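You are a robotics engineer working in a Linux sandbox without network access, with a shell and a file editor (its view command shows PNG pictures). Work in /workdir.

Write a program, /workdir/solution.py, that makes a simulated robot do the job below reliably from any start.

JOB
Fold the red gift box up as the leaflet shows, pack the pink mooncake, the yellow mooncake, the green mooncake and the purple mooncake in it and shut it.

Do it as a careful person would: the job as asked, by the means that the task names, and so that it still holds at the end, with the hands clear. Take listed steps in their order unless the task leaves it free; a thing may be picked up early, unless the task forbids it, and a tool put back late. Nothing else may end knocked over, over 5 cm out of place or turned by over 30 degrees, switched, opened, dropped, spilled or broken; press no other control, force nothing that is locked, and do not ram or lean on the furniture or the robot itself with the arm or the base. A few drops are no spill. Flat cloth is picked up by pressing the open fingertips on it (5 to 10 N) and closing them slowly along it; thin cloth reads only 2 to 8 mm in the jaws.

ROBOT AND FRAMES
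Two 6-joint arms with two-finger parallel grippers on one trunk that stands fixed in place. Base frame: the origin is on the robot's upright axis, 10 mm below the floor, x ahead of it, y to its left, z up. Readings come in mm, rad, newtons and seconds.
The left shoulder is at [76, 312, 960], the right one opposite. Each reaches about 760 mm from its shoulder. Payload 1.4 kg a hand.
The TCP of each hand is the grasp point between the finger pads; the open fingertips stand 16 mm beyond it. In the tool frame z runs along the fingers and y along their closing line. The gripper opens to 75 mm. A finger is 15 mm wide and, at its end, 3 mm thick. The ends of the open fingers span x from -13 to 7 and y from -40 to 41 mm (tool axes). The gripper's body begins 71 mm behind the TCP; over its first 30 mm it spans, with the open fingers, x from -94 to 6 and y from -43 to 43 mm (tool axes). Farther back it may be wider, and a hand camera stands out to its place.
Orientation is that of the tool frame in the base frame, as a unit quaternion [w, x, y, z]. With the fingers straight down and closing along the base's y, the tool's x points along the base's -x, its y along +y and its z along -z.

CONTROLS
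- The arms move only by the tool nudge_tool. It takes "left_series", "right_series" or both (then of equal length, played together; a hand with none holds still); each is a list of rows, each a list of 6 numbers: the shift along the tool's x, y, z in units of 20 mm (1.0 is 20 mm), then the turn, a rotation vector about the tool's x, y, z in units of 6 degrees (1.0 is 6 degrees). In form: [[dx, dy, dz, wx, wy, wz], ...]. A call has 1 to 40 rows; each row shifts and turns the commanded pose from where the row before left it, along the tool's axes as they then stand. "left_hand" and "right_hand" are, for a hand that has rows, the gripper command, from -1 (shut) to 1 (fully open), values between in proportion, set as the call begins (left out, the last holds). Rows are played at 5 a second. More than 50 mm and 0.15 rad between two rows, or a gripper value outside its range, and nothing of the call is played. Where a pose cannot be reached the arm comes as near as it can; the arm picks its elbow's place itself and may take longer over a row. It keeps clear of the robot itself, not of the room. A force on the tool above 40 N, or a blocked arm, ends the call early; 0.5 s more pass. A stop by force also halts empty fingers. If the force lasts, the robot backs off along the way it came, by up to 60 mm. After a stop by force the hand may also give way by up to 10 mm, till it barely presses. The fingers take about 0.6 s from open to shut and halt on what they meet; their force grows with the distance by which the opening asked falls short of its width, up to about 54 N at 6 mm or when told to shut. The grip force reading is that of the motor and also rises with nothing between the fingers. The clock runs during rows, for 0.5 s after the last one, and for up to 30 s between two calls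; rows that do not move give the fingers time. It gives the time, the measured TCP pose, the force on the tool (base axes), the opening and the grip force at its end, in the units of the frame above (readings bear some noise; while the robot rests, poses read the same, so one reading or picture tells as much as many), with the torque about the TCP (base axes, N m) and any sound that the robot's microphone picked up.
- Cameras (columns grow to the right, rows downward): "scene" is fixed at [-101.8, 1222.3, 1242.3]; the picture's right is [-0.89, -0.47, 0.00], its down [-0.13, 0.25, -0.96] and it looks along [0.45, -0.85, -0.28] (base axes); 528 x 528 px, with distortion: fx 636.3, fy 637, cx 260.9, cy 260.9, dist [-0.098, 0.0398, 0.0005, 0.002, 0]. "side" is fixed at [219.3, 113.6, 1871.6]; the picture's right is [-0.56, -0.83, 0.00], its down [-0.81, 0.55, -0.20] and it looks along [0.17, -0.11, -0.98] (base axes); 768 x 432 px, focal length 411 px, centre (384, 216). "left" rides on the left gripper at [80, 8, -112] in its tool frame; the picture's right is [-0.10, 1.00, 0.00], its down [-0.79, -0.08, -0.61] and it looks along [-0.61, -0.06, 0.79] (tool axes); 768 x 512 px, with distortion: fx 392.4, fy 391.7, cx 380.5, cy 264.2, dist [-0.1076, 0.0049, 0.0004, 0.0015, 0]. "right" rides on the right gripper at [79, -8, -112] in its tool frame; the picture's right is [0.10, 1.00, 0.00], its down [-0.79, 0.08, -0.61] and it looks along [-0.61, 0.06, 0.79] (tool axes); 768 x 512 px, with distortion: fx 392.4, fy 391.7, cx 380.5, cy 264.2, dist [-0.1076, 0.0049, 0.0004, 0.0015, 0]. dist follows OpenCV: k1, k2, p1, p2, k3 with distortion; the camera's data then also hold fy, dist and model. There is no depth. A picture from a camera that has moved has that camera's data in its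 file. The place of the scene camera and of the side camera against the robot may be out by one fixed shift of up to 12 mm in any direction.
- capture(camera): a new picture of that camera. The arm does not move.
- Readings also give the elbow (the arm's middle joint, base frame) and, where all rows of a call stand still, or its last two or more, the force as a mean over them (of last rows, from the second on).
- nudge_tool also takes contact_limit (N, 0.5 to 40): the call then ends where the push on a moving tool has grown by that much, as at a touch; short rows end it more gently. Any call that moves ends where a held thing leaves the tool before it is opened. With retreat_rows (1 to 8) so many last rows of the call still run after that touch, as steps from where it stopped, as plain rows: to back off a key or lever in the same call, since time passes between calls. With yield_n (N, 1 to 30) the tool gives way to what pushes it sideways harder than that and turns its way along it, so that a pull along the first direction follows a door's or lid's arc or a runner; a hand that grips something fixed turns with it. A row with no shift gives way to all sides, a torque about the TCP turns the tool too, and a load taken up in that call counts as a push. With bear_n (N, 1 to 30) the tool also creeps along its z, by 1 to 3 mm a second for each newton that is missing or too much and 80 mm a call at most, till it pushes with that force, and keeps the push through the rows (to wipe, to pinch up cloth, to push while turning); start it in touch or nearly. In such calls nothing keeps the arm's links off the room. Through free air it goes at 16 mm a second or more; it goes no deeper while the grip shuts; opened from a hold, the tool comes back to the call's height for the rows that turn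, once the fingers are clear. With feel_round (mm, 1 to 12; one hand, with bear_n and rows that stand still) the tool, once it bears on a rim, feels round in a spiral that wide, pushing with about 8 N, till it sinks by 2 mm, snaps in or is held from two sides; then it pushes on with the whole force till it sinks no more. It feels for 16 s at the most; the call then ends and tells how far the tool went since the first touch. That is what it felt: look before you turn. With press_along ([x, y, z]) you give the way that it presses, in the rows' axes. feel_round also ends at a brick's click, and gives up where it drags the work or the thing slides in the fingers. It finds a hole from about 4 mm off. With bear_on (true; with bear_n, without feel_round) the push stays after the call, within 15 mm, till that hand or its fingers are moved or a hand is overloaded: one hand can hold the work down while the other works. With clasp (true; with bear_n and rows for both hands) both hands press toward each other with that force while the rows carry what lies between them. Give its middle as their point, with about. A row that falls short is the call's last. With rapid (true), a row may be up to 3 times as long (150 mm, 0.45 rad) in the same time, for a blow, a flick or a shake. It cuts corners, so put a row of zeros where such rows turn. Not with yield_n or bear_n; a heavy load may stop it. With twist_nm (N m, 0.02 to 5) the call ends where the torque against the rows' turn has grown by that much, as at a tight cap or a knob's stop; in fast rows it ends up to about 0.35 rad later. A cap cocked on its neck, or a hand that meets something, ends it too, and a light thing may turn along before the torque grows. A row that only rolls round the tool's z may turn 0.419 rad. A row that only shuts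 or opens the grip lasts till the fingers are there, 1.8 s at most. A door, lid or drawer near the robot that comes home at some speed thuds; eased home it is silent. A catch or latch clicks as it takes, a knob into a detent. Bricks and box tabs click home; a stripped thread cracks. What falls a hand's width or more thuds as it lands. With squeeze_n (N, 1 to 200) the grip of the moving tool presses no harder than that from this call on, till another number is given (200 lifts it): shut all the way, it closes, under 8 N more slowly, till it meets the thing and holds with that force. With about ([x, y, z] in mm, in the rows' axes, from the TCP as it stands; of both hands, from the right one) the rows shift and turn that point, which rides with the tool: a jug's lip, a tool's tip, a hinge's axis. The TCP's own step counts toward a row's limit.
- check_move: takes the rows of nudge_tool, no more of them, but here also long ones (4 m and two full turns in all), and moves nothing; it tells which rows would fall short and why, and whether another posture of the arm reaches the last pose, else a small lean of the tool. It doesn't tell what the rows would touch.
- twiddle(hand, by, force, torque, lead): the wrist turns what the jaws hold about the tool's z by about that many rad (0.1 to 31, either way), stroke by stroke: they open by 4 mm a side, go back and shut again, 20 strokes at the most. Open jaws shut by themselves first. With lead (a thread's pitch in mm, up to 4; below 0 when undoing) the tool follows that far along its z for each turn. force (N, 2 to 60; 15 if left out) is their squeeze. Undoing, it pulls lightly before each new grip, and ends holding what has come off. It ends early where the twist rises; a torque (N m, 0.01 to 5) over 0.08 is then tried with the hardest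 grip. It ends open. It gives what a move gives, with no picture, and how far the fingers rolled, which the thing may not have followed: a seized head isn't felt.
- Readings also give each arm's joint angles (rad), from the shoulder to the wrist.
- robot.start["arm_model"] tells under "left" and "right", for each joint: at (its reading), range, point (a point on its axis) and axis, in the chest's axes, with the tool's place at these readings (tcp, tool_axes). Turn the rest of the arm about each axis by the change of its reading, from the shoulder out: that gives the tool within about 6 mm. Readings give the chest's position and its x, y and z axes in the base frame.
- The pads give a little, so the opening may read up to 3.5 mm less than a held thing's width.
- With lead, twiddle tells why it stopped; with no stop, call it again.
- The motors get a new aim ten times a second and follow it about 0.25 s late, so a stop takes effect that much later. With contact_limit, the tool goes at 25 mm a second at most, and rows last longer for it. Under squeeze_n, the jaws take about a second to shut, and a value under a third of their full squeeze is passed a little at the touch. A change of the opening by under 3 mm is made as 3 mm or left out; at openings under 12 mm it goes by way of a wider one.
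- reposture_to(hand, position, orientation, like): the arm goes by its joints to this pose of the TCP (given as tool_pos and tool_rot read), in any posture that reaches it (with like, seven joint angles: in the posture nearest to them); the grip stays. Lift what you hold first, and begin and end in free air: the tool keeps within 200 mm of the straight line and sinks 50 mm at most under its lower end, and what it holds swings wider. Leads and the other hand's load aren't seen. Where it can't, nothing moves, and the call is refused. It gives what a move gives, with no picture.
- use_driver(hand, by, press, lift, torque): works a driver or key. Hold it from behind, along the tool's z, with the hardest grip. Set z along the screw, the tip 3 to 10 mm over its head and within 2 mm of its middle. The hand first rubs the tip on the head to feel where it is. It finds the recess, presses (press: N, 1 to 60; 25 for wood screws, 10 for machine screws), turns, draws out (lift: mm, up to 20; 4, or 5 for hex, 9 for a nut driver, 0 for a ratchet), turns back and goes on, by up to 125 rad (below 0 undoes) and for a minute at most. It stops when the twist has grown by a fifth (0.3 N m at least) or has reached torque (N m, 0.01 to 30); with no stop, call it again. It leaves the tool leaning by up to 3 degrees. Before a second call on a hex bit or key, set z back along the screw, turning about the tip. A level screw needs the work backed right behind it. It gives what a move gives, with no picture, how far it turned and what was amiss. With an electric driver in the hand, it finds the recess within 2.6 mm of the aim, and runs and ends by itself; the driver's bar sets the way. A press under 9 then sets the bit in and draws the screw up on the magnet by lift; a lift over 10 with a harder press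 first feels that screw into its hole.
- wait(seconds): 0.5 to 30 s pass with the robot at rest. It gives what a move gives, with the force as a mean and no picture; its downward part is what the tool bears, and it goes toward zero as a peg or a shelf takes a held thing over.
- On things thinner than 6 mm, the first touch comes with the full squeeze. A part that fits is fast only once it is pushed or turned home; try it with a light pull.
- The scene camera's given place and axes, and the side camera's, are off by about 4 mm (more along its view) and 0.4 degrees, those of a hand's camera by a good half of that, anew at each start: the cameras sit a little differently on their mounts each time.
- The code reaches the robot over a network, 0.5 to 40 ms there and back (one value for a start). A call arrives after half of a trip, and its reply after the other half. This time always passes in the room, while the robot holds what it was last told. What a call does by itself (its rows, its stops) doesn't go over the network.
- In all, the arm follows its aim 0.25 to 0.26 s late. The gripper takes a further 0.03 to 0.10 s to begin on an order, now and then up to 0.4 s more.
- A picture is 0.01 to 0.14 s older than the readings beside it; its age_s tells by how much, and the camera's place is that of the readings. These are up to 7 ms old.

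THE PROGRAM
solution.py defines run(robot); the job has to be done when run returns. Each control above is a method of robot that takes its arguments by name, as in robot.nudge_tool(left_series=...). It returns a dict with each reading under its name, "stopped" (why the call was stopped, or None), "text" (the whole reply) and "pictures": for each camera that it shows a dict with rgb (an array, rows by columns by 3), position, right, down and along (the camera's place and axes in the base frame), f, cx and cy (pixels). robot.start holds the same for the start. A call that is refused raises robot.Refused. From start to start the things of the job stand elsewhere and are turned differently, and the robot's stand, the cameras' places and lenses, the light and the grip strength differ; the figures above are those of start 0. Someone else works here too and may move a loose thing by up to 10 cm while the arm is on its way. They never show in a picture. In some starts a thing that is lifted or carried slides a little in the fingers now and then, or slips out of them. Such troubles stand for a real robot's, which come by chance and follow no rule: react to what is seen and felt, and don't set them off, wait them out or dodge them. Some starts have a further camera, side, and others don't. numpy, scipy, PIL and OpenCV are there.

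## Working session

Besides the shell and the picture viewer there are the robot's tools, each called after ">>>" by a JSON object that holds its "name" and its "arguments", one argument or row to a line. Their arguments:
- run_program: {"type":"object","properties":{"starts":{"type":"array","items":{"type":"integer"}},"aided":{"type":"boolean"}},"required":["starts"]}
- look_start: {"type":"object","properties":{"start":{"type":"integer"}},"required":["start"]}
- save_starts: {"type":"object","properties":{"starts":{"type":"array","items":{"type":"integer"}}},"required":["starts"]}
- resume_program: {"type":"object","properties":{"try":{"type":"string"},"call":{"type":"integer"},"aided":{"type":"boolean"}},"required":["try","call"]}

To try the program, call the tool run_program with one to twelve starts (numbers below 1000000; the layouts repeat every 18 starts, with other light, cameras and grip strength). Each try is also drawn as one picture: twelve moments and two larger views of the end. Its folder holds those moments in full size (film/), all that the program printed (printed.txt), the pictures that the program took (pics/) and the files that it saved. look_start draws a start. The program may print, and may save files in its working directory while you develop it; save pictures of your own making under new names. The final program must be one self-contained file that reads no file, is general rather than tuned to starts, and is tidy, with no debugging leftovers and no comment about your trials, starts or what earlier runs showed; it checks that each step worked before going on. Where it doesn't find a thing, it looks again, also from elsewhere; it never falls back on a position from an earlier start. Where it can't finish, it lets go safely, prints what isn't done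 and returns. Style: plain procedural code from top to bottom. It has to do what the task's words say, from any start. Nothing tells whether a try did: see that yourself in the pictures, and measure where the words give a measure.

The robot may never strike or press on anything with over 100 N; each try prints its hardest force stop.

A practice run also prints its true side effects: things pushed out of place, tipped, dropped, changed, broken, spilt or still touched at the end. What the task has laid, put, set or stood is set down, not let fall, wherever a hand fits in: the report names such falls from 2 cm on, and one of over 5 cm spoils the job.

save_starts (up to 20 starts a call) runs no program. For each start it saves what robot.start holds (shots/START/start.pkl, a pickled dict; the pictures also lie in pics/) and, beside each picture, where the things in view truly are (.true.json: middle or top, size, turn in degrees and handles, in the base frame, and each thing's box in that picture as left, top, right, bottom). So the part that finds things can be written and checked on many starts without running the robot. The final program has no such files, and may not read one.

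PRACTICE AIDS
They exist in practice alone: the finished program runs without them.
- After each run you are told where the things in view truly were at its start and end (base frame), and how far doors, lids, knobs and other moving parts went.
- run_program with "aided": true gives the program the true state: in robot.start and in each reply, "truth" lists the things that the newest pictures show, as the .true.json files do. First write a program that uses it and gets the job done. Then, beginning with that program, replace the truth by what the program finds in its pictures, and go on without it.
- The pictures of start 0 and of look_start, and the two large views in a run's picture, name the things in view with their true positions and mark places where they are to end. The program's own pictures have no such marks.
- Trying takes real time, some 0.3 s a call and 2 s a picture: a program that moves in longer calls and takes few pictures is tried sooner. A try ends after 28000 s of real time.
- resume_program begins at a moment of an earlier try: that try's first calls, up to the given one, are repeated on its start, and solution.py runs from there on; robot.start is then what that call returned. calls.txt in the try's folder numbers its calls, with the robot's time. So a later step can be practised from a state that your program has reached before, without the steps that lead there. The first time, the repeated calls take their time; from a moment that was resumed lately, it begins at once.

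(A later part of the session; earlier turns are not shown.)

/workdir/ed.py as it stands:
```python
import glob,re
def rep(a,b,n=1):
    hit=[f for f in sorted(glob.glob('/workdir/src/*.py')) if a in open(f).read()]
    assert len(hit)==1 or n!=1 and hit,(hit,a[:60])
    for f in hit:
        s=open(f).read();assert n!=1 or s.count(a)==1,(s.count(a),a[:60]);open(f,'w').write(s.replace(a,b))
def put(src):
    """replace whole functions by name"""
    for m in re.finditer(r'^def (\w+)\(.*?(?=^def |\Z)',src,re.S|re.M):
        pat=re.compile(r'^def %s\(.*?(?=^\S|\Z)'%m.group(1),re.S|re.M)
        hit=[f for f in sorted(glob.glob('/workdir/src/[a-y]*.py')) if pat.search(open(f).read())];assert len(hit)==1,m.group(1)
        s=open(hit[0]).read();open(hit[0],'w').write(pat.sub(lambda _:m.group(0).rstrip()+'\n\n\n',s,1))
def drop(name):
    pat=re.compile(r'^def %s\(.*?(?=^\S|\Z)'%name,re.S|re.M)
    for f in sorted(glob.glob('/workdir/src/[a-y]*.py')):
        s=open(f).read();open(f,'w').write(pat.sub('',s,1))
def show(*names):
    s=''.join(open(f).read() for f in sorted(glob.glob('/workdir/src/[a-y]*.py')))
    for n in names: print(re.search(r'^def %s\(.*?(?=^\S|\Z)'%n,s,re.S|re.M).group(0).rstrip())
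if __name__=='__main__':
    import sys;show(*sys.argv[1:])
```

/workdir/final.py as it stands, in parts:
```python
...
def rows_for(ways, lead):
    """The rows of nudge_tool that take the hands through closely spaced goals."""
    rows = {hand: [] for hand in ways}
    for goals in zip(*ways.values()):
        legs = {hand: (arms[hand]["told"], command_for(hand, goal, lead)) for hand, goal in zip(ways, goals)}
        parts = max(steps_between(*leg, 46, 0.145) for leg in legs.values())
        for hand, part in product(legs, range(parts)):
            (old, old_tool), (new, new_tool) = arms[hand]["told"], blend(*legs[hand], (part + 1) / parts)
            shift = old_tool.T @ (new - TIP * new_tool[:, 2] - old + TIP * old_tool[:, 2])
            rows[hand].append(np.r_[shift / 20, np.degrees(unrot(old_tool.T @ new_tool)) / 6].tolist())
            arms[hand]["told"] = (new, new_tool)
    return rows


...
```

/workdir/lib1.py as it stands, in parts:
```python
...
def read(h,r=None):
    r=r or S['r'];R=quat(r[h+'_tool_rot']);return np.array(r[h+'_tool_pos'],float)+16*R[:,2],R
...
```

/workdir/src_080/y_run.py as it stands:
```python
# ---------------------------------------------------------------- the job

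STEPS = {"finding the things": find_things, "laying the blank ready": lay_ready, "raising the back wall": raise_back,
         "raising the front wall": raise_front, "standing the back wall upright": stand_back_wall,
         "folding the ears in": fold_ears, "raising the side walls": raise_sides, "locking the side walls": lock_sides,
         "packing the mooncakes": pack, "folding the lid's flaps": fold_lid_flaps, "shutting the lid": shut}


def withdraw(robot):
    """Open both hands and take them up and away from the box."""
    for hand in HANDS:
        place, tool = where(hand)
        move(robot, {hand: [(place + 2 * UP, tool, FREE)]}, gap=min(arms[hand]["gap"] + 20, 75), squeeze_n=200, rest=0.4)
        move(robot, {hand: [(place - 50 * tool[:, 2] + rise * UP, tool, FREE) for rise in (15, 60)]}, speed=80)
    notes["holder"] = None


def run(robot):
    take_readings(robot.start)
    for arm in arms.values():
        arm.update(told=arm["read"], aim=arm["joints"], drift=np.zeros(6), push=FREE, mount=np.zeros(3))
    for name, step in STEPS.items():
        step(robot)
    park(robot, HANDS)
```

View /workdir/v/sheet.png

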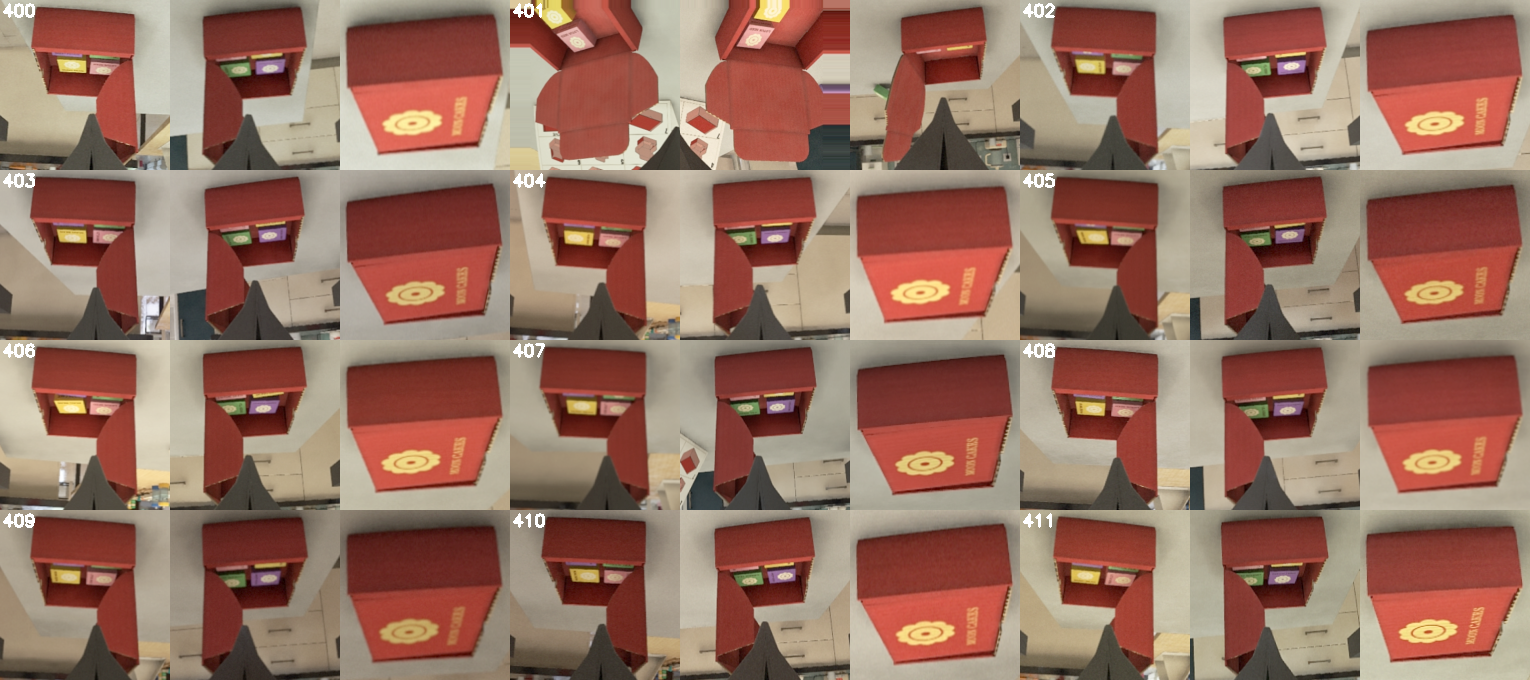

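```bash
cd /workdir && awk '$2>730 && $2<850' runs/100_start401/calls.txt | tr '\n' ';' | sed 's/ s / /g; s/nudge_tool/n/g; s/capture/c/g'; echo; ls runs/100_start401/pics | grep png | tr '\n' ' ' | cut -c1-6000 | tail -c 3000
```

```text
428 734.3 n;429 738.2 n;430 741.8 n;431 743.8 n;432 744.7 n;433 745.7 n;434 747.2 n;435 748.4 n;436 750.5 n;437 753.7 n;438 753.7 c;439 753.8 c;440 753.8 c;441 753.9 c;442 757.0 n;443 759.2 n;444 759.2 c;445 760.3 wait;446 760.4 c;447 762.8 n;448 767.3 n;449 771.0 n;450 771.8 reposture_to;451 772.5 reposture_to;452 774.2 n;453 775.4 n;454 777.5 n;455 781.1 n;456 781.1 c;457 781.2 c;458 781.3 c;459 781.3 c;460 785.3 n;461 785.3 c;462 785.4 c;463 785.5 c;464 785.5 c;465 787.8 n;466 789.8 n;467 789.8 c;468 791.4 n;469 793.8 n;470 793.8 c;471 793.9 c;472 794.0 c;473 794.0 c;474 796.5 n;475 798.5 n;476 798.5 c;477 800.2 n;478 802.5 n;479 802.6 c;480 802.6 c;481 802.7 c;482 802.8 c;483 805.1 n;484 807.0 n;485 807.1 c;486 808.7 n;487 811.1 n;488 811.1 c;489 811.2 c;490 811.2 c;491 811.3 c;492 813.6 n;493 815.6 n;494 815.6 c;495 817.2 n;496 819.6 n;497 819.6 c;498 819.7 c;499 819.8 c;500 819.8 c;501 822.1 n;502 824.1 n;503 824.1 c;504 825.8 n;505 828.1 n;506 828.2 c;507 828.2 c;508 828.3 c;509 828.4 c;510 830.7 n;511 832.6 n;512 832.7 c;513 834.3 n;514 836.7 n;515 836.7 c;516 836.8 c;517 836.9 c;518 836.9 c;519 839.2 n;520 841.2 n;521 841.2 c;522 842.9 n;523 845.2 n;524 845.3 c;525 845.3 c;526 845.4 c;527 845.5 c;528 848.0 n;529 849.9 n;
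 207_side.png 223_left.png 224_right.png 225_scene.png 226_side.png 239_left.png 240_right.png 241_scene.png 242_side.png 258_left.png 259_right.png 260_scene.png 261_side.png 277_left.png 278_right.png 279_scene.png 280_side.png 287_left.png 288_scene.png 289_side.png 302_left.png 303_scene.png 304_side.png 314_right.png 315_scene.png 316_side.png 329_right.png 330_scene.png 331_side.png 342_right.png 343_scene.png 344_side.png 363_left.png 364_scene.png 365_side.png 371_left.png 372_scene.png 373_side.png 389_left.png 390_scene.png 391_side.png 404_right.png 405_scene.png 406_side.png 428_right.png 429_scene.png 430_side.png 435_left.png 436_right.png 437_scene.png 438_side.png 441_right.png 443_right.png 455_left.png 456_right.png 457_scene.png 458_side.png 461_right.png 463_right.png 475_left.png 476_right.png 477_scene.png 478_side.png 481_left.png 483_left.png 493_left.png 494_right.png 495_scene.png 496_side.png 498_left.png 499_right.png 500_scene.png 501_side.png 504_left.png 507_left.png 508_right.png 509_scene.png 510_side.png 513_left.png 516_left.png 517_right.png 518_scene.png 519_side.png 522_left.png 525_left.png 526_right.png 527_scene.png 528_side.png 531_left.png 534_left.png 535_right.png 536_scene.png 537_side.png 540_left.png 543_left.png 544_right.png 545_scene.png 546_side.png 549_left.png 552_left.png 553_right.png 554_scene.png 555_side.png 558_left.png 561_left.png 562_right.png 563_scene.png 564_side.png 567_left.png 570_left.png 571_right.png 572_scene.png 573_side.png 582_left.png 583_right.png 584_scene.png 585_side.png 587_left.png 588_right.png 589_scene.png 590_side.png 593_left.png 596_left.png 597_right.png 598_scene.png 599_side.png 602_left.png 605_left.png 606_right.png 607_scene.png 608_side.png 611_left.png 614_left.png 615_right.png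 616_scene.png 617_side.png 620_left.png 623_left.png 624_right.png 625_scene.png 626_side.png 629_left.png 632_left.png 633_right.png 634_scene.png 635_side.png 638_left.png 641_left.png 642_right.png 643_scene.png 644_side.png 647_left.png 650_left.png 651_right.png 652_scene.png 653_side.png 656_left.png 659_left.png 660_right.png 661_scene.png 662_side.png 665_left.png 668_left.png 669_right.png 670_scene.png 671_side.png 680_left.png 681_right.png 682_scene.png 683_side.png 685_left.png 686_right.png 687_scene.png 688_side.png 691_left.png 694_left.png 695_right.png 696_scene.png 697_side.png 700_left.png 703_left.png 704_right.png 705_scene.png 706_side.png 709_left.png 712_left.png 713_right.png 714_scene.png 715_side.png 718_left.png 721_left.png 722_right.png 723_scene.png 724_side.png 727_left.png 730_left.png 731_right.png 732_scene.png 733_side.png 736_left.png 739_left.png 740_right.png 741_scene.png 742_side.png 745_left.png 748_left.png 749_right.png 750_scene.png 751_side.png 754_left.png 757_left.png 758_right.png 759_scene.png 760_side.png 763_left.png 766_left.png 767_right.png 768_scene.png 769_side.png 778_left.png 779_right.png 780_scene.png 781_side.png 
```

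```bash
cd /workdir && python3 -c "
import cv2,numpy as np
d='runs/100_start401/pics/'
n=['481_left','483_left','493_left','496_side','504_left','745_left']
im=[cv2.resize(cv2.imread(d+k+'.png'),(640,427)) for k in n]
for i,k in zip(im,n): cv2.putText(i,k,(5,20),0,0.7,(255,255,255),2)
cv2.imwrite('v/m.png',np.vstack([np.hstack(im[:3]),np.hstack(im[3:])]))
"; python3 ed.py spot_cake find_cake cake_corners colour_patches
```

```text
def spot_cake(shots, colour):
    """The place and turn of a mooncake on which most shots agree, from the sharpest of them; or None."""
    seen = [sighting for shot in shots for sighting in sightings(shot, colour)]
    if seen:
        groups = [[other for other in seen if np.linalg.norm((other[0] - cake)[:2]) < 35] for cake, _ in seen]
        group = max(groups, key=lambda group: sum(1 / blur for _, blur in group))
        return min(group, key=lambda sighting: sighting[1])[0]
def find_cake(robot, colour):
    """Look for a mooncake all over the table."""
    for view in ((350, 260, 1010, 0, 30), (300, 380, 980, 25, 10), (330, 200, 1040, -35, 10), (230, 430, 960, 0, 0)):
        cake = spot_cake(look_around(robot, *view) + fixed_shots(robot), colour)
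        if cake is not None:
            cakes[colour] = cake
            return
    raise Unfinished(f"the {colour} mooncake was not found")
def cake_corners(cake):
    return CAKE @ turn("z", -cake[2]) + [cake[0], cake[1], belief[2]]
def colour_patches(shot, colour, bright=0.0):
    """The outlines of the patches of a mooncake's colour, or of their bright parts; the table is taken as grey."""
    balanced = cv2.GaussianBlur(np.float32(shot["rgb"] / table_colour(shot)), (0, 0), 0.8)
    hue, strength, value = cv2.split(cv2.cvtColor(balanced, cv2.COLOR_RGB2HSV))
    wanted, spread, least = CAKE_HUES[colour]
    strength *= value / (value + 0.15)
    card = cv2.dilate(np.uint8((abs(wrap(hue - 3)) < 10) & (strength > 0.42)), np.ones((5, 5)))
    mask = np.uint8((abs(wrap(hue - wanted)) < spread) & (strength > least) & (card == 0))
    mask = cv2.morphologyEx(mask, cv2.MORPH_OPEN, np.ones((3, 3)))
    mask &= value >= bright * cv2.dilate(value * mask, np.ones((61, 61)))
    outlines = cv2.findContours(mask, cv2.RETR_EXTERNAL, cv2.CHAIN_APPROX_SIMPLE)[0]
    return [cv2.convexHull(outline)[:, 0] for outline in outlines if cv2.contourArea(outline) > 60]
```

View /workdir/v/m.png

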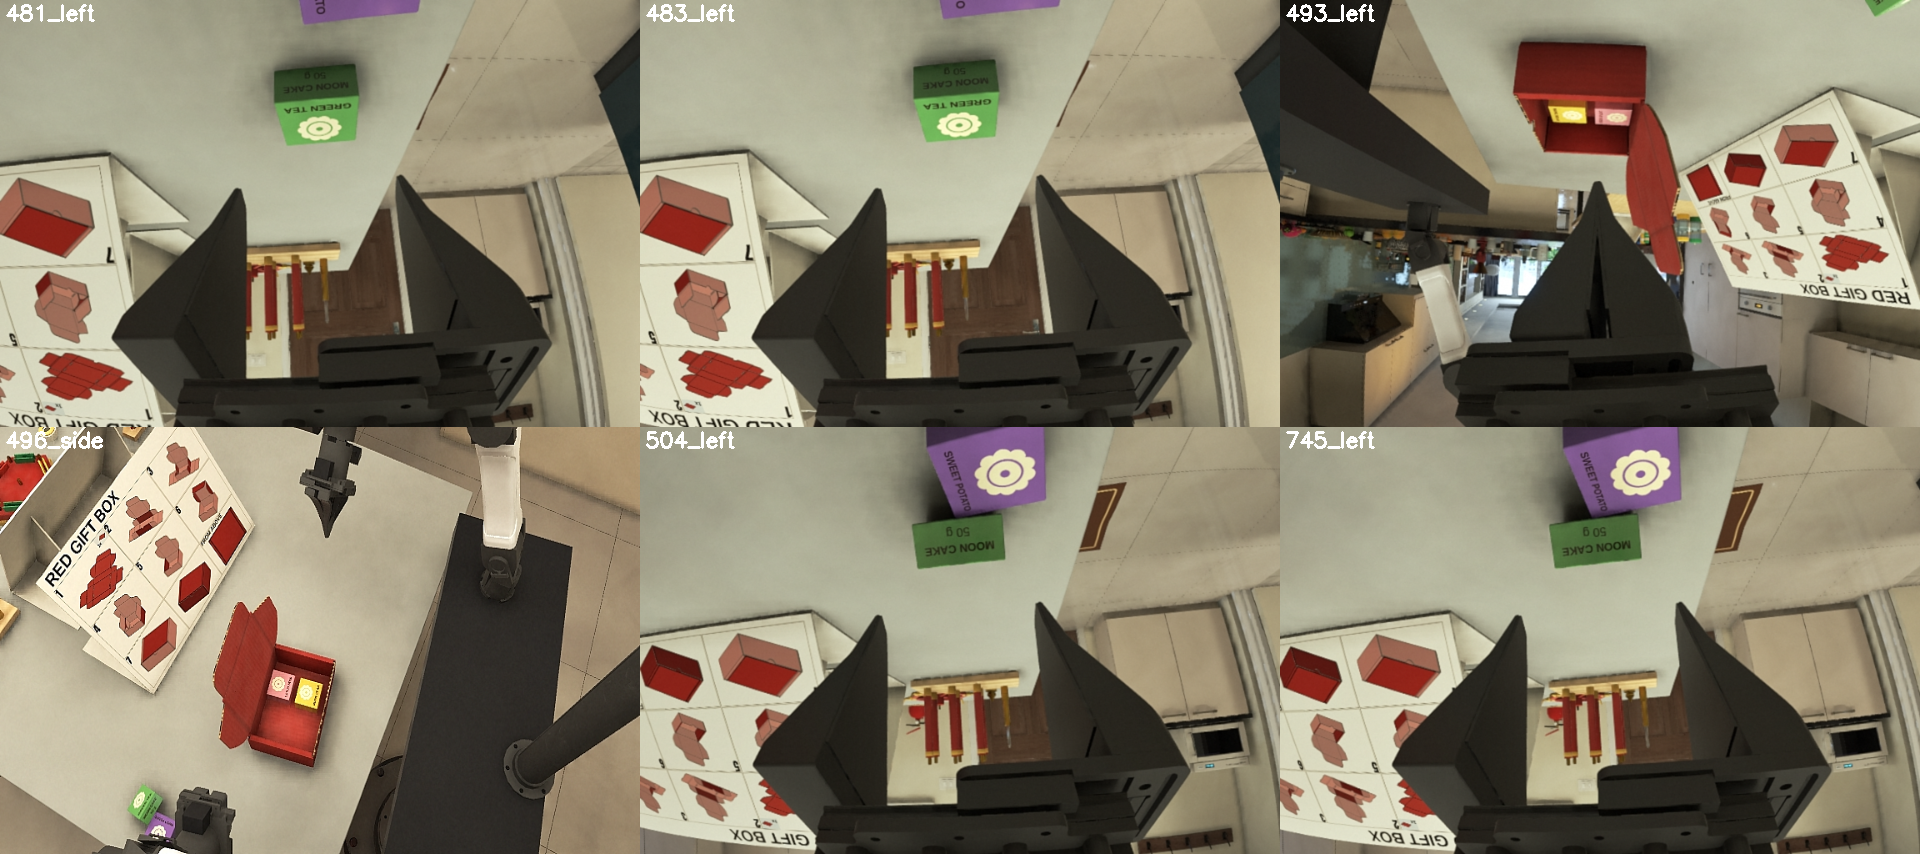

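```bash
cd /workdir && python3 ed.py sightings until move shifted go box_pose park; grep -n "^CAKE\|^SLOTS" -A1 src/*.py; cat src/y_run.py
```

```text
def sightings(shot, colour):
    """Each place and turn at which a mooncake, or else its lit top, would look like a patch; with its blur in mm."""
    pose, found = camera_pose(shot, belief), []
    places = GRID[(on_table(GRID) > 0) & (notes["leaflet"] < 40) & (np.linalg.norm(GRID, axis=-1) < 900)]
    ways = np.array([cos(np.arange(0, 360, 15)), sin(np.arange(0, 360, 15))])

    def misses(cake, part, extent):
        apart = (project(shot, pose, cake_corners(cake)[part]) @ ways).max(0) - extent
        return apart - np.clip(apart.mean(), -1.5, 1.5)

    for bright, part in ((0, slice(None)), (0.7, slice(1, None, 2))):
        pixels = project(shot, pose, lifted(places, CAKE[part, 2].mean()))
        for outline in colour_patches(shot, colour, bright):
            extent = (outline @ ways).max(0)
            size, middle = extent.mean(), (outline.min(0) + outline.max(0)) / 2
            place = places[np.linalg.norm(pixels - middle, axis=1).argmin()]
            if np.abs(misses([*place, 0], part, extent)).max() < 0.6 * size:
                fits = [least_squares(misses, [*place, yaw], args=(part, extent), max_nfev=15) for yaw in (10, 40, 70)]
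                best = min(fits, key=lambda result: result.cost)
                if best.fun.std() < 0.4 + 0.035 * size and abs(best.fun.mean()) < 0.05 * size:
                    found.append((best.x, 28 / size * (1 + bright + best.fun.std())))
        if found:
            break
    return found
def until(done, count, trouble):
    """Number the attempts at a step till it is done, and give up when they have run out."""
    for attempt in range(count):
        if done():
            return
        yield attempt
    if not done():
        raise Unfinished(trouble)
def move(robot, ways, speed=150, rest=0.0, gap=None, lead=1, **options):
    """Move hands, in step, through their lists of goals; rest is the time that they stay at the last."""
    ways = subdivide(ways, speed)
    for hand, goals in ways.items():
        if margin(hand, *goals) < -0.25:
            raise Unfinished(f"the {hand} hand cannot reach far enough")
        if gap is not None:
            options[hand + "_hand"] = gap / 37.5 - 1
    series = {hand + "_series": rows + [[0.0] * 6] * round(rest * 5) for hand, rows in rows_for(ways, lead).items()}
    for first in range(0, max(map(len, series.values())), 40):
        reply = robot.nudge_tool(**{name: rows[first:first + 40] for name, rows in series.items()}, **options)
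        take_readings(reply)
        if reply["stopped"] or "out of reach" in reply["text"]:
            start_afresh(robot)
            notes["scrapes"] += "robot's body" in reply["text"]
            if "left the tool" in (reply["stopped"] or ""):
                return
            raise Unfinished(reply["stopped"] or "a hand could not get to where it was sent")
def shifted(hand, pose, shift=(0, 0, 0), push=FREE):
    """A goal that lies this far from a pose, in the mirrored box frame."""
    mirrored = turn("z", belief[3]) * [SIDE[hand], 1, 1]
    return pose[0] + mirrored @ shift, pose[1], mirrored @ push
def go(robot, hand, *goals, **options):
    """Move a hand through goals given as for box_pose."""
    move(robot, {hand: [box_pose(hand, *goal) for goal in goals]}, **options)
def box_pose(hand, place, attitude=(0, 0, 0), push=FREE, jaw=0, box=belief):
    """A goal in the box frame, mirrored for the left hand so that u counts toward the hand's own side.

    The attitude holds three angles: from pointing down with the jaws closing along u, the hand spins (its
    camera outward), leans (its fingers inward) and rakes (its fingers toward the lid). The point
    placed lies jaw mm along the closing line, toward the outer finger.
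    """
    (spin, lean, rake), s, heading = attitude, SIDE[hand], turn("z", box[3])
    tool = heading @ turn("z", 90) @ turn("x", s * lean) @ turn("y", -rake) @ turn("z", s * spin) @ DOWN
    mirrored = heading * [s, 1, 1]
    return box[:3] + mirrored @ place + s * jaw * tool[:, 1] + sole(tool), tool, mirrored @ push
def park(robot, hands=HANDS):
    move(robot, {hand: [(np.array([230, -430 * SIDE[hand], 960]), DOWN, FREE)] for hand in hands}, speed=220)
src/b_table.py:8:CAKE = corners((-24, 24), (-24, 24), (0, 24))
src/b_table.py:9:CAKE_HUES = {"pink": (346, 22, 0.15), "yellow": (47, 18, 0.3),  # hue, its spread, least saturation
src/b_table.py-10-             "green": (115, 35, 0.16), "purple": (272, 32, 0.17)}
--
src/c_look.py:3:SLOTS = {"pink": (32, 31, 35), "yellow": (32, -24, 20),  # u and v in the box, and the tilt of the hand that lays it in
src/c_look.py-4-         "green": (-32, 31, 35), "purple": (-32, -24, 20)}
--
src/d_cakes.py:12:CAKE_SQUEEZE = 4
src/d_cakes.py-13-
# ---------------------------------------------------------------- the job

STEPS = {
    "finding the things": find_things,
    "laying the blank ready": lay_ready,
    "raising the back wall": raise_back,
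    "raising the front wall": raise_front,
    "standing the back wall upright": stand_back_wall,
    "folding the ears in": fold_ears,
    "raising the side walls": raise_sides,
    "locking the side walls": lock_sides,
    "packing the mooncakes": pack,
    "folding the lid's flaps": fold_lid_flaps,
    "shutting the lid": shut_lid,
}


def begin(robot):
    """Start out knowing nothing but the arms' readings."""
    cakes.clear()
    notes.clear()
    notes.update(holder=None, settled=set(), clicks=0, tabs=dict.fromkeys(HANDS, 0), scrapes=0)
    take_readings(robot.start)
    for arm in arms.values():
        arm.update(told=arm["read"], aim=arm["joints"], drift=np.zeros(6), push=FREE, unsure=False,
                   mount=np.zeros(3), taken=None)


def free_hands(robot):
    """Put a held mooncake back where it was taken, and let go of the box."""
    take_readings(robot.wait(seconds=0.5))
    start_afresh(robot)
    for hand in HANDS:
        if arms[hand]["taken"]:
            set_down(robot, hand, *arms[hand]["taken"], height=95)
    withdraw(robot)


def succeeds(step, robot, **options):
    """Do a step, and tell whether it went through without trouble."""
    try:
        step(robot, **options)
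    except (Unfinished, robot.Refused) as trouble:
        print(f"Trouble: {trouble}")
        say('MISHAP', trouble)
        return False
    return True


def carry_out(robot, step):
    """Do a step, starting on it anew after a mishap; tell whether it got done."""
    for _ in range(3):
        if succeeds(step, robot):
            return True
        succeeds(free_hands, robot)
        if step is not find_things:
            succeeds(look, robot, slid=15)
    return False


def run(robot):
    begin(robot)
    to_do = list(STEPS)
    while to_do and carry_out(robot, STEPS[to_do[0]]):
        to_do.pop(0)
    succeeds(park, robot)
    print("Not done: " + ", ".join(to_do) + "." if to_do else "The box is folded, packed and shut.")
```

```bash
cd /workdir && cat mk.py; cat src/z_dev.py; cat ed.py; cat q; cat w
```

```text
import sys,pickle,glob,zlib
# mk.py exp [run call]
def source(exp): return ''.join(open(f).read() for f in sorted(glob.glob('/workdir/src/*.py')))+open(f'/workdir/exp/{exp}.py').read()
if __name__=='__main__':
    s=source(sys.argv[1]);S=[]
    for r,c in zip(sys.argv[2::2],sys.argv[3::2]):
        L=pickle.load(open(glob.glob(f'runs/{r}*')[0]+'/log.pkl','rb'))
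        e=[e for e in L if e['n']==int(c)][-1];p=[e for e in L if e['n']<=int(c) and 'left_tool_pos' in e][-1]
        S.append((list(p['left_tool_pos'])+list(p['right_tool_pos']),zlib.compress(e['saved'])))
    if S: s+='\nSAVED=%r\n'%S
    open('solution.py','w').write(s)

# ======== development harness
import pickle as _pk, sys as _sys
np.set_printoptions(precision=1, suppress=True, linewidth=200)
D = dict(n=0, log=[], tr={}, shown={}, sur=False, quiet=False)
def say(*a):
    if D['sur']:
        if not D['quiet']: print(*a)
    else:
        with open('out.txt', 'a') as f: print(*a, file=f)
def _short(n): return ''.join(w[0] for w in n.replace('red gift box ', '').split()).upper()
def fmt(v, d=0): return '(' + ' '.join(('%.' + str(d) + 'f') % (round(x, d) + 0.) for x in v) + ')'
def _state(full=False):
    o = []
    for n, t in D['tr'].items():
        if 'now' in t: s = '%d' % round(t['now'])
        elif 'yaw' in t and 'centre' in t: s = '%.0f,%.0f,%.0f/%.0f' % (*t['centre'], t['yaw']) + ('t%d' % t['tilt'] if t.get('tilt', 0) >= 1 else '')
        else: continue
        v = np.array([t['now']] if 'now' in t else [*t['centre'], t['yaw'], t.get('tilt', 0)])
        if (full and s != '0') or np.abs(v - D['shown'].get(n, 0)).max() > (1.5 if 'now' in t else 2.5): o.append(_short(n) + '=' + s); D['shown'][n] = v
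    return ' '.join(sorted(o))
def _lf():
    if 'leaflet' in notes and 'lf' not in D: D['lf'] = cv2.imencode('.png', np.uint8(notes['leaflet'] / 2))[1]
    return D.get('lf')
def _notes(nt):
    nt = dict(nt or {}); cakes.clear(); cakes.update(nt.pop('cakes', {})); lf = nt.pop('lf', None); notes.update(nt)
    if lf is not None: notes['leaflet'] = np.float32(cv2.imdecode(lf, 0)) * 2
def _saved(): return _pk.dumps((belief, covariance, arms, D['n'], dict(D['tr'], off={'off': D['off']}) if 'off' in D else D['tr'], dict({k: v for k, v in notes.items() if k != 'leaflet'}, cakes=cakes, lf=_lf())))
_MID = {'inner wall': (181.5, 0), 'front ear': (113.5, -91.8), 'back ear': (113.5, 91.8), 'wall top': (150, 0), 'outer wall': (117.6, 0), 'front wall': (0, -93), 'back wall': (0, 93), 'lid wing': (98.3, 186.3), 'lid': (0, 184.3), 'tuck flap': (0, 272)}
def _infer(truth):
    T = {t['name'][13:]: t for t in truth if 'now' in t}; B = D['tr'].get('red gift box')
    if D['sur'] or not T or not B or B.get('tilt', 0) > 1: return
    up = lambda n: [] if n == 'floor' else [n] + up(PANELS[n][0])
    hid = sorted({p for n in T for p in up(n)} - set(T))
    if not hid: return
    st = np.zeros(74); st[:4] = *B['centre'][:2], B['centre'][2] - 1.25, B['yaw']
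    for n in CREASES: st[FOLD[n]] = true_angle(n)
    ix = [FOLD[n] for n in hid]; x0 = st[ix].copy()
    def res(x):
        st[ix] = x; F = panel_frames(st); r = [(x - x0) * .03]
        for n, t in T.items():
            u, v = _MID[n.replace('left ', '').replace('right ', '')]; r.append(F[n][0] @ [-u if 'left' in n else u, v, 0] + F[n][1] - t['centre'])
        return np.concatenate(r)
    for n, x, o in zip(hid, least_squares(res, x0, max_nfev=8).x, x0):
        if abs(x - o) > 3: D['tr']['red gift box ' + n] = dict(name=n, now=x)
class _Spy:
    def __init__(o, r):
        o.r = r; o.start = r.start; o.Refused = r.Refused; o.keep(r.start, 0)
    def keep(o, r, n=1):
        D['n'] += n; D['last'] = r; D['t'] = r.get('t', D.get('t', 0))
        for t in r.get('truth') or []: D['tr'][t['name']] = t
        _infer(r.get('truth') or [])
        if not D['sur']: D['log'].append(dict(r, n=D['n'], saved=_saved()))
        s = [l for l in (r.get('text') or '').split('\n') if 'of reach' in l or 'sound' in l or 'heard' in l or 'click' in l or 'thud' in l]
        if s and n: say('   SOUND', s)
        return r
    def __getattr__(o, k): return lambda **a: o.keep(getattr(o.r, k)(**a))
_move = move
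def move(robot, ways, **k):
    f = _sys._getframe(1)
    while f.f_code.co_name in ('go',): f = f.f_back
    n = len(list(ways.values())[0])
    if D.get('split') and n > 1 and f.f_code.co_name in D['split']:
        for i in range(n): r = move(robot, {h: w[i:i + 1] for h, w in ways.items()}, **dict(k, rest=k.get('rest', 0) * (i == n - 1)))
        return r
    try: return _move(robot, ways, **k)
    finally:
        o = []
        for h in ways:
            B = turn('z', -belief[3]) * np.array([[SIDE[h]], [1], [1]]); a = B @ (aim_of(h)[0] - sole(aim_of(h)[1]) - belief[:3]); m = margin(h, *ways[h])
            o += [h[0] + fmt(a) + 'e' + fmt(in_box(h) - a) + 'F' + fmt(B @ arms[h]['force']) + ('g%.1f/%.0f' % (arms[h]['gap'], D['last'].get(h + '_gripper_force', 0)) if 1 < arms[h]['gap'] < 74 else '') + ('LIM%.2f' % m if m < .02 else '')]
        say(D['n'], f.f_code.co_name[:7], *o, _state(), D['last'].get('hits', ''), (D['last'].get('stopped') or '')[:70])
        if D['sur']: robot.r.shot('%d' % D['n'])
_grip = grip
def grip(robot, h, *a, **k):
    _grip(robot, h, *a, **k); r = D['last']; say(D['n'], 'grip', h[0], a, fmt(in_box(h)), 'g%.1f/%.0f' % (arms[h]['gap'], r.get(h + '_gripper_force', 0)), _state(), r.get('stopped') or '')
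def true_angle(n): return D["tr"].get("red gift box " + n, {}).get("now") or 0
def from_truth(folds=True):
    t = D['tr']['red gift box']; belief[:4] = *t['centre'][:2], t['centre'][2] - 1.25, t['yaw']
    for n in CREASES if folds else (): belief[FOLD[n]] = true_angle(n) or 0
def refresh():
    if 'off' not in D:
        b = belief[:4].copy(); from_truth(); D['off'] = b - belief[:4]
    z = belief[2]; from_truth(); belief[:4] += D['off']; belief[2] = z
def snap(robot, *cams):
    if D.get('snap'):
        for c in cams: robot.capture(camera=c)
def truth_state():
    t = D['tr']['red gift box']; st = belief.copy(); st[[0, 1, 3]] = *t['centre'][:2], t['yaw']
    D.setdefault('off', np.r_[belief[:3] - st[:3], wrap(belief[3] - st[3])]); st[:4] += D['off']
    for n in CREASES: st[FOLD[n]] = true_angle(n)
    return st
_look = look
def look(robot, expected={}, slid=4):
    D['log'].append(dict(n=-1, look=(expected, slid), saved=_saved()))
    shots = _look(robot, expected, slid)
    if 'red gift box' not in D['tr']:
        say(D['n'], 'LOOK', fmt([100 * agreement(s, belief)[0] for s in shots]), fmt(belief[[0, 1, 3]]), *['%s=%.0f' % (_short(n), angle(n)) for n in CREASES if abs(angle(n)) > 3]); return shots
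    st = truth_state(); e = belief - st; e[3] = wrap(e[3])
    say(D['n'], 'LOOK', fmt([100 * agreement(s, belief)[0] for s in shots]), 'e' + fmt(e[[0, 1, 3]], 1), *['%s=%.0f%+.0f' % (_short(n), true_angle(n), e[FOLD[n]]) for n in CREASES if n in expected or abs(e[FOLD[n]]) > 6])
    if D.get('cheat'):
        bad = np.abs(e[:20]) > np.r_[6, 6, 9, 4, [10] * 16]; belief[:20][bad] = st[:20][bad]
    return shots
def job(robot, last=None):
    for name, step in STEPS.items():
        if name not in notes['done']:
            say(D['n'], 'STEP', name, 't=%.0f' % D['last'].get('t', 0), _state(True))
            if not carry_out(robot, step): raise Unfinished(name)
            notes['done'].append(name)
            [e for e in D['log'] if e['n'] == D['n']][-1]['saved'] = _saved()
        if step is last: return
    park(robot, HANDS)
def run(robot):
    begin(robot) if 'left_tool_pos' in robot.start else None
    notes['done'] = []
    if globals().get('SAVED'):
        import zlib; here = np.r_[robot.start['left_tool_pos'], robot.start['right_tool_pos']] if 'left_tool_pos' in robot.start else 0
        b, c, a, D['n'], D['tr'], nt = _pk.loads(zlib.decompress(min(SAVED, key=lambda s: np.linalg.norm(np.array(s[0]) - here))[1])); belief[:62] = b[:62]; covariance[:62, :62] = c[:62, :62]; arms.update(a)
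        _notes(nt)
        D.update(D['tr'].pop('off', {}))
        if 'left_tool_pos' in robot.start: take_readings(robot.start)
    else:
        for arm in arms.values(): arm.update(told=arm['read'], aim=arm['joints'], drift=np.zeros(6), push=np.zeros(3), mount=np.zeros(3), taken=None, unsure=False)
    robot = _Spy(robot)
    try: main(robot)
    except Unfinished as e: say('UNFINISHED', e)
    finally:
        say('END t=%.0f' % D.get('t', 0), _state(True))
        if not D['sur']:
            for e in D['log']:
                e['pictures'] = {c: dict(p, rgb=cv2.imencode('.jpg', p['rgb'], [1, 96])[1]) for c, p in (e.get('pictures') or {}).items()}
            _pk.dump(D['log'], open('log.pkl', 'wb'))
import glob,re
def rep(a,b,n=1):
    hit=[f for f in sorted(glob.glob('/workdir/src/*.py')) if a in open(f).read()]
    assert len(hit)==1 or n!=1 and hit,(hit,a[:60])
    for f in hit:
        s=open(f).read();assert n!=1 or s.count(a)==1,(s.count(a),a[:60]);open(f,'w').write(s.replace(a,b))
def put(src):
    """replace whole functions by name"""
    for m in re.finditer(r'^def (\w+)\(.*?(?=^def |\Z)',src,re.S|re.M):
        pat=re.compile(r'^def %s\(.*?(?=^\S|\Z)'%m.group(1),re.S|re.M)
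        hit=[f for f in sorted(glob.glob('/workdir/src/[a-y]*.py')) if pat.search(open(f).read())];assert len(hit)==1,m.group(1)
        s=open(hit[0]).read();open(hit[0],'w').write(pat.sub(lambda _:m.group(0).rstrip()+'\n\n\n',s,1))
def drop(name):
    pat=re.compile(r'^def %s\(.*?(?=^\S|\Z)'%name,re.S|re.M)
    for f in sorted(glob.glob('/workdir/src/[a-y]*.py')):
        s=open(f).read();open(f,'w').write(pat.sub('',s,1))
def show(*names):
    s=''.join(open(f).read() for f in sorted(glob.glob('/workdir/src/[a-y]*.py')))
    for n in names: print(re.search(r'^def %s\(.*?(?=^\S|\Z)'%n,s,re.S|re.M).group(0).rstrip())
if __name__=='__main__':
    import sys;show(*sys.argv[1:])
#!/bin/bash
python3 sm.py $1 | sed -E 's/ [0-9]+:([LR][BF]E[-0-9+]+,?)+//g; s/(left|right) hand out of reach, approached as far as the arm can/OOR \1 /g; s/MISHAP a hand could not get to where it was sent//g' | cut -c1-700
#!/bin/bash
# w run from to [full]
awk -v a=$2 -v b=$3 '{n=$1+0; if(n>0)k=n} k>=a && k<=b' runs/$1*/out.txt | grep -v "stand_b\|look_ar\| park" | if [ -z "$4" ]; then sed 's/e([^)]*)F([^)]*)//g'; else cat; fi | sed 's/ hand out of reach, approached as far as the arm can//; s/  */ /g' | cut -c1-170
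```

```bash
cd /workdir && for f in runs/*/out.txt; do grep -H -B1 -E "(lay_in|set_dow|move_ca|pack_ca).*left the tool" $f | sed 's/e([^)]*)F([^)]*)//g; s#runs/##; s#/out.txt##' | cut -c1-190; done | tail -60
```

```text
(no output)
```

```bash
cd /workdir && cat exp/j.py; grep -n "cakes\[" src/[a-y]*.py | wc -l; grep -n "cakes\b\|cake_corners\|spot_cake\|over(" src/[a-ce-y]*.py | cut -c1-190; grep -c reposture runs/100_*/calls.txt
```

```text
def main(robot):
    job(robot)
25
src/a_core.py:1:"""Fold the red gift box as its leaflet shows, pack the four mooncakes and shut it.
src/a_core.py:22:cakes = {}                           # x, y and turn of each mooncake that is not yet packed
src/b_table.py:93:def cake_corners(cake):
src/b_table.py:125:        apart = (project(shot, pose, cake_corners(cake)[part]) @ ways).max(0) - extent
src/b_table.py:144:def spot_cake(shots, colour):
src/c_look.py:83:        cake = spot_cake(look_around(robot, *view) + fixed_shots(robot), colour)
src/c_look.py:85:            cakes[colour] = cake
src/c_look.py:91:    """Find the blank, the table's edges, the leaflet and the mooncakes."""
src/c_look.py:99:        cakes[colour] = spot_cake(shots, colour)
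src/c_look.py:100:        if cakes[colour] is None:
src/e_place.py:51:    say('awkward', [colour for colour in cakes if pick(safe, cells(cakes[colour][None]))[0] < 0.5])
src/e_place.py:52:    for zone, colour in product((safe, safe | shared), sorted(cakes, key=lambda name: cakes[name][0])):
src/e_place.py:53:        plan = pick(zone, cells(cakes[colour][None]))[0] < 0.5 and plan_move(colour, zone)
src/e_place.py:59:    """Move the mooncakes that are in the way."""
src/e_place.py:68:    """The mooncakes that lie beyond where a hand can grasp them."""
src/e_place.py:69:    return [colour for colour, cake in cakes.items()
src/e_place.py:75:    cake = cakes[colour]
src/e_place.py:117:    """Bring the blank before the robot, lid away from it, and the mooncakes to either side."""
src/h_pack.py:7:    v -= (cakes[colour] - place)[:2] @ np.cross(tool[:, 1], UP)[:2]
src/h_pack.py:35:    hand = "left" if cakes[colour][1] > belief[1] else "right"
src/h_pack.py:36:    grasp = grasp_for(hand, cakes[colour], SLOTS[colour][2] + np.array([0, 4, -4]), obstacles(colour))
src/h_pack.py:37:    go(robot, hand, ((260, np.clip(cakes[colour][0] - belief[0] - 80, 0, 160), 150), (20, 10, 25)), speed=200)
src/h_pack.py:49:            del cakes[colour]
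src/h_pack.py:58:        for _ in until(lambda: colour not in cakes, 9, f"the {colour} mooncake is not packed"):
src/y_run.py:12:    "packing the mooncakes": pack,
src/y_run.py:20:    cakes.clear()
runs/100_start400/calls.txt:0
runs/100_start401/calls.txt:10
runs/100_start402/calls.txt:0
runs/100_start403/calls.txt:0
runs/100_start404/calls.txt:0
runs/100_start405/calls.txt:0
runs/100_start406/calls.txt:2
runs/100_start407/calls.txt:4
runs/100_start408/calls.txt:4
runs/100_start409/calls.txt:0
runs/100_start410/calls.txt:0
runs/100_start411/calls.txt:0
```

```bash
cd /workdir && cat > slips.py <<'E'
import glob,re
# slips: a grip on a cake (gap 43..53) followed by a carry that ends without it
n=0;tot=0
for f in sorted(glob.glob('runs/*/out.txt')):
    L=open(f).read().split('\n');held=None
    for i,l in enumerate(L):
        m=re.match(r'\d+ grip (\w) \(0, 4.*g(\d+\.\d)',l)
        if m and 43<float(m.group(2))<53: held=i;tot+=1;k=0;continue
        if held is not None:
            if ' grip ' in l: held=None;continue
            if re.match(r'\d+ (lay_in|set_dow|move_ca|pack_ca)',l):
                k+=1
                g=re.search(r'g(\d+\.\d)/',l)
                if not g or not 43<float(g.group(1))<53:
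                    n+=1;print(f[5:-8],k,re.sub(r'\(0, 4[^)]*\)','',L[held])[:60],'|',re.sub(r'e\([^)]*\)F\([^)]*\)','',l)[:130]);held=None
print(n,tot)
E
python3 slips.py | tail -40; for s in 401 406 407 408; do grep -B3 -A0 reposture runs/100_start$s/calls.txt | tr '\n' ';' | sed 's/ s / /g; s/nudge_tool/n/g; s/capture/c/g; s/reposture_to/R/g'; echo; done
```

```text
078_start20 1 68 grip r  (274 165 10) g47.5/7   | 71 move_ca r(368 200 48)g17.4/16 PM=513,-247,749/-101  
079_start19 1 60 grip r  (-181 280 6) g47.6/6   | 63 move_ca r(66 217 41)g19.0/30 GM=573,-287,764/163  
085_start22 1 389 grip l  (246 122 7) g47.5/6   | 392 lay_in l(240 26 61)g19.2/26 PM=505,252,747/-9  
085_start25 1 66 grip r  (-224 155 6) g47.7/7   | 69 set_dow r(-298 193 52)g19.2/8 YM=393,-328,761/-174  
085_start25 1 101 grip l  (-287 -120 11) g47.4/7   | 104 set_dow l(-293 -203 54)g16.6/16 BL=801,30,882/-81 GM=447,246,761/98  
085_start32 1 73 grip l  (463 39 8) g52.4/3 PM=696,227,746/122  | 76 set_dow l(472 7 46)g23.8/0 PM=692,230,746/117  
085_start32 1 379 grip l  (255 166 10) g47.4/7   | 382 lay_in l(249 94 58)g18.9/14 GM=567,262,746/10  
086_start38 1 86 grip r  (182 278 11) g47.4/8   | 89 set_dow r(327 170 50)g17.2/8 YM=552,-200,749/-167  
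086_start47 1 66 grip r  (-205 -145 7) g47.5/6   | 69 set_dow r(-332 -115 55)g25.9/11 PM=356,-254,761/-30  
090_start54 1 75 grip r  (286 -11 8) g48.8/3 YM=693,-172,758/17  | 78 set_dow r(284 -84 44)g20.0/7LIM0.01 YM=684,-178,758/19  
090_start61 1 84 grip l  (-290 -116 8) g47.4/7   | 87 set_dow l(-295 -201 53)g19.5/21 BL=801,30,882/-81 GM=458,251,762/94  
090_start61 1 99 grip l  (-287 -132 10) g47.4/7   | 102 set_dow l(-297 -227 36)g31.2/0 GM=504,275,762/85  
092_start200 1 384 grip l  (363 -26 6) g47.6/7   | 387 lay_in l(249 -4 59)g23.8/6 GM=372,336,746/-170  
092_start235 1 190 grip r  (69 314 13) g47.2/6 YM=724,-47,760/-155  | 193 set_dow r(125 270 50)g19.0/31 RGB=386,7,749/-89 YM=702,-64,761/-151t4  
092_start253 1 63 grip r  (-182 273 9) g48.0/3   | 66 set_dow r(-76 252 47)g21.2/19 GM=623,-150,759/-180  
097_start306 1 75 grip r  (288 -13 4) g47.7/8   | 78 set_dow r(280 -159 46)g20.4/3 YM=641,-213,760/16  
16 425
63 98.0 n;64 102.5 n;65 104.8 n;66 105.5 R;67 106.3 R;--;447 762.8 n;448 767.3 n;449 771.0 n;450 771.8 R;451 772.5 R;--;535 854.1 c;536 854.2 c;537 855.4 wait;538 856.2 R;539 856.9 R;--;633 947.4 c;634 947.5 c;635 948.7 wait;636 949.4 R;637 950.2 R;--;731 1040.5 c;732 1040.5 c;733 1041.7 wait;734 1042.5 R;735 1043.2 R;
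288 514.1 n;289 516.0 n;290 517.5 n;291 518.2 R;292 518.9 R;
111 190.4 n;112 191.7 n;113 193.8 n;114 194.6 R;115 195.3 R;116 196.3 wait;117 197.0 R;118 197.7 R;
314 553.9 n;315 555.4 n;316 557.0 n;317 557.8 R;318 558.5 R;--;350 600.7 n;351 605.2 n;352 608.3 n;353 609.0 R;354 609.7 R;
```

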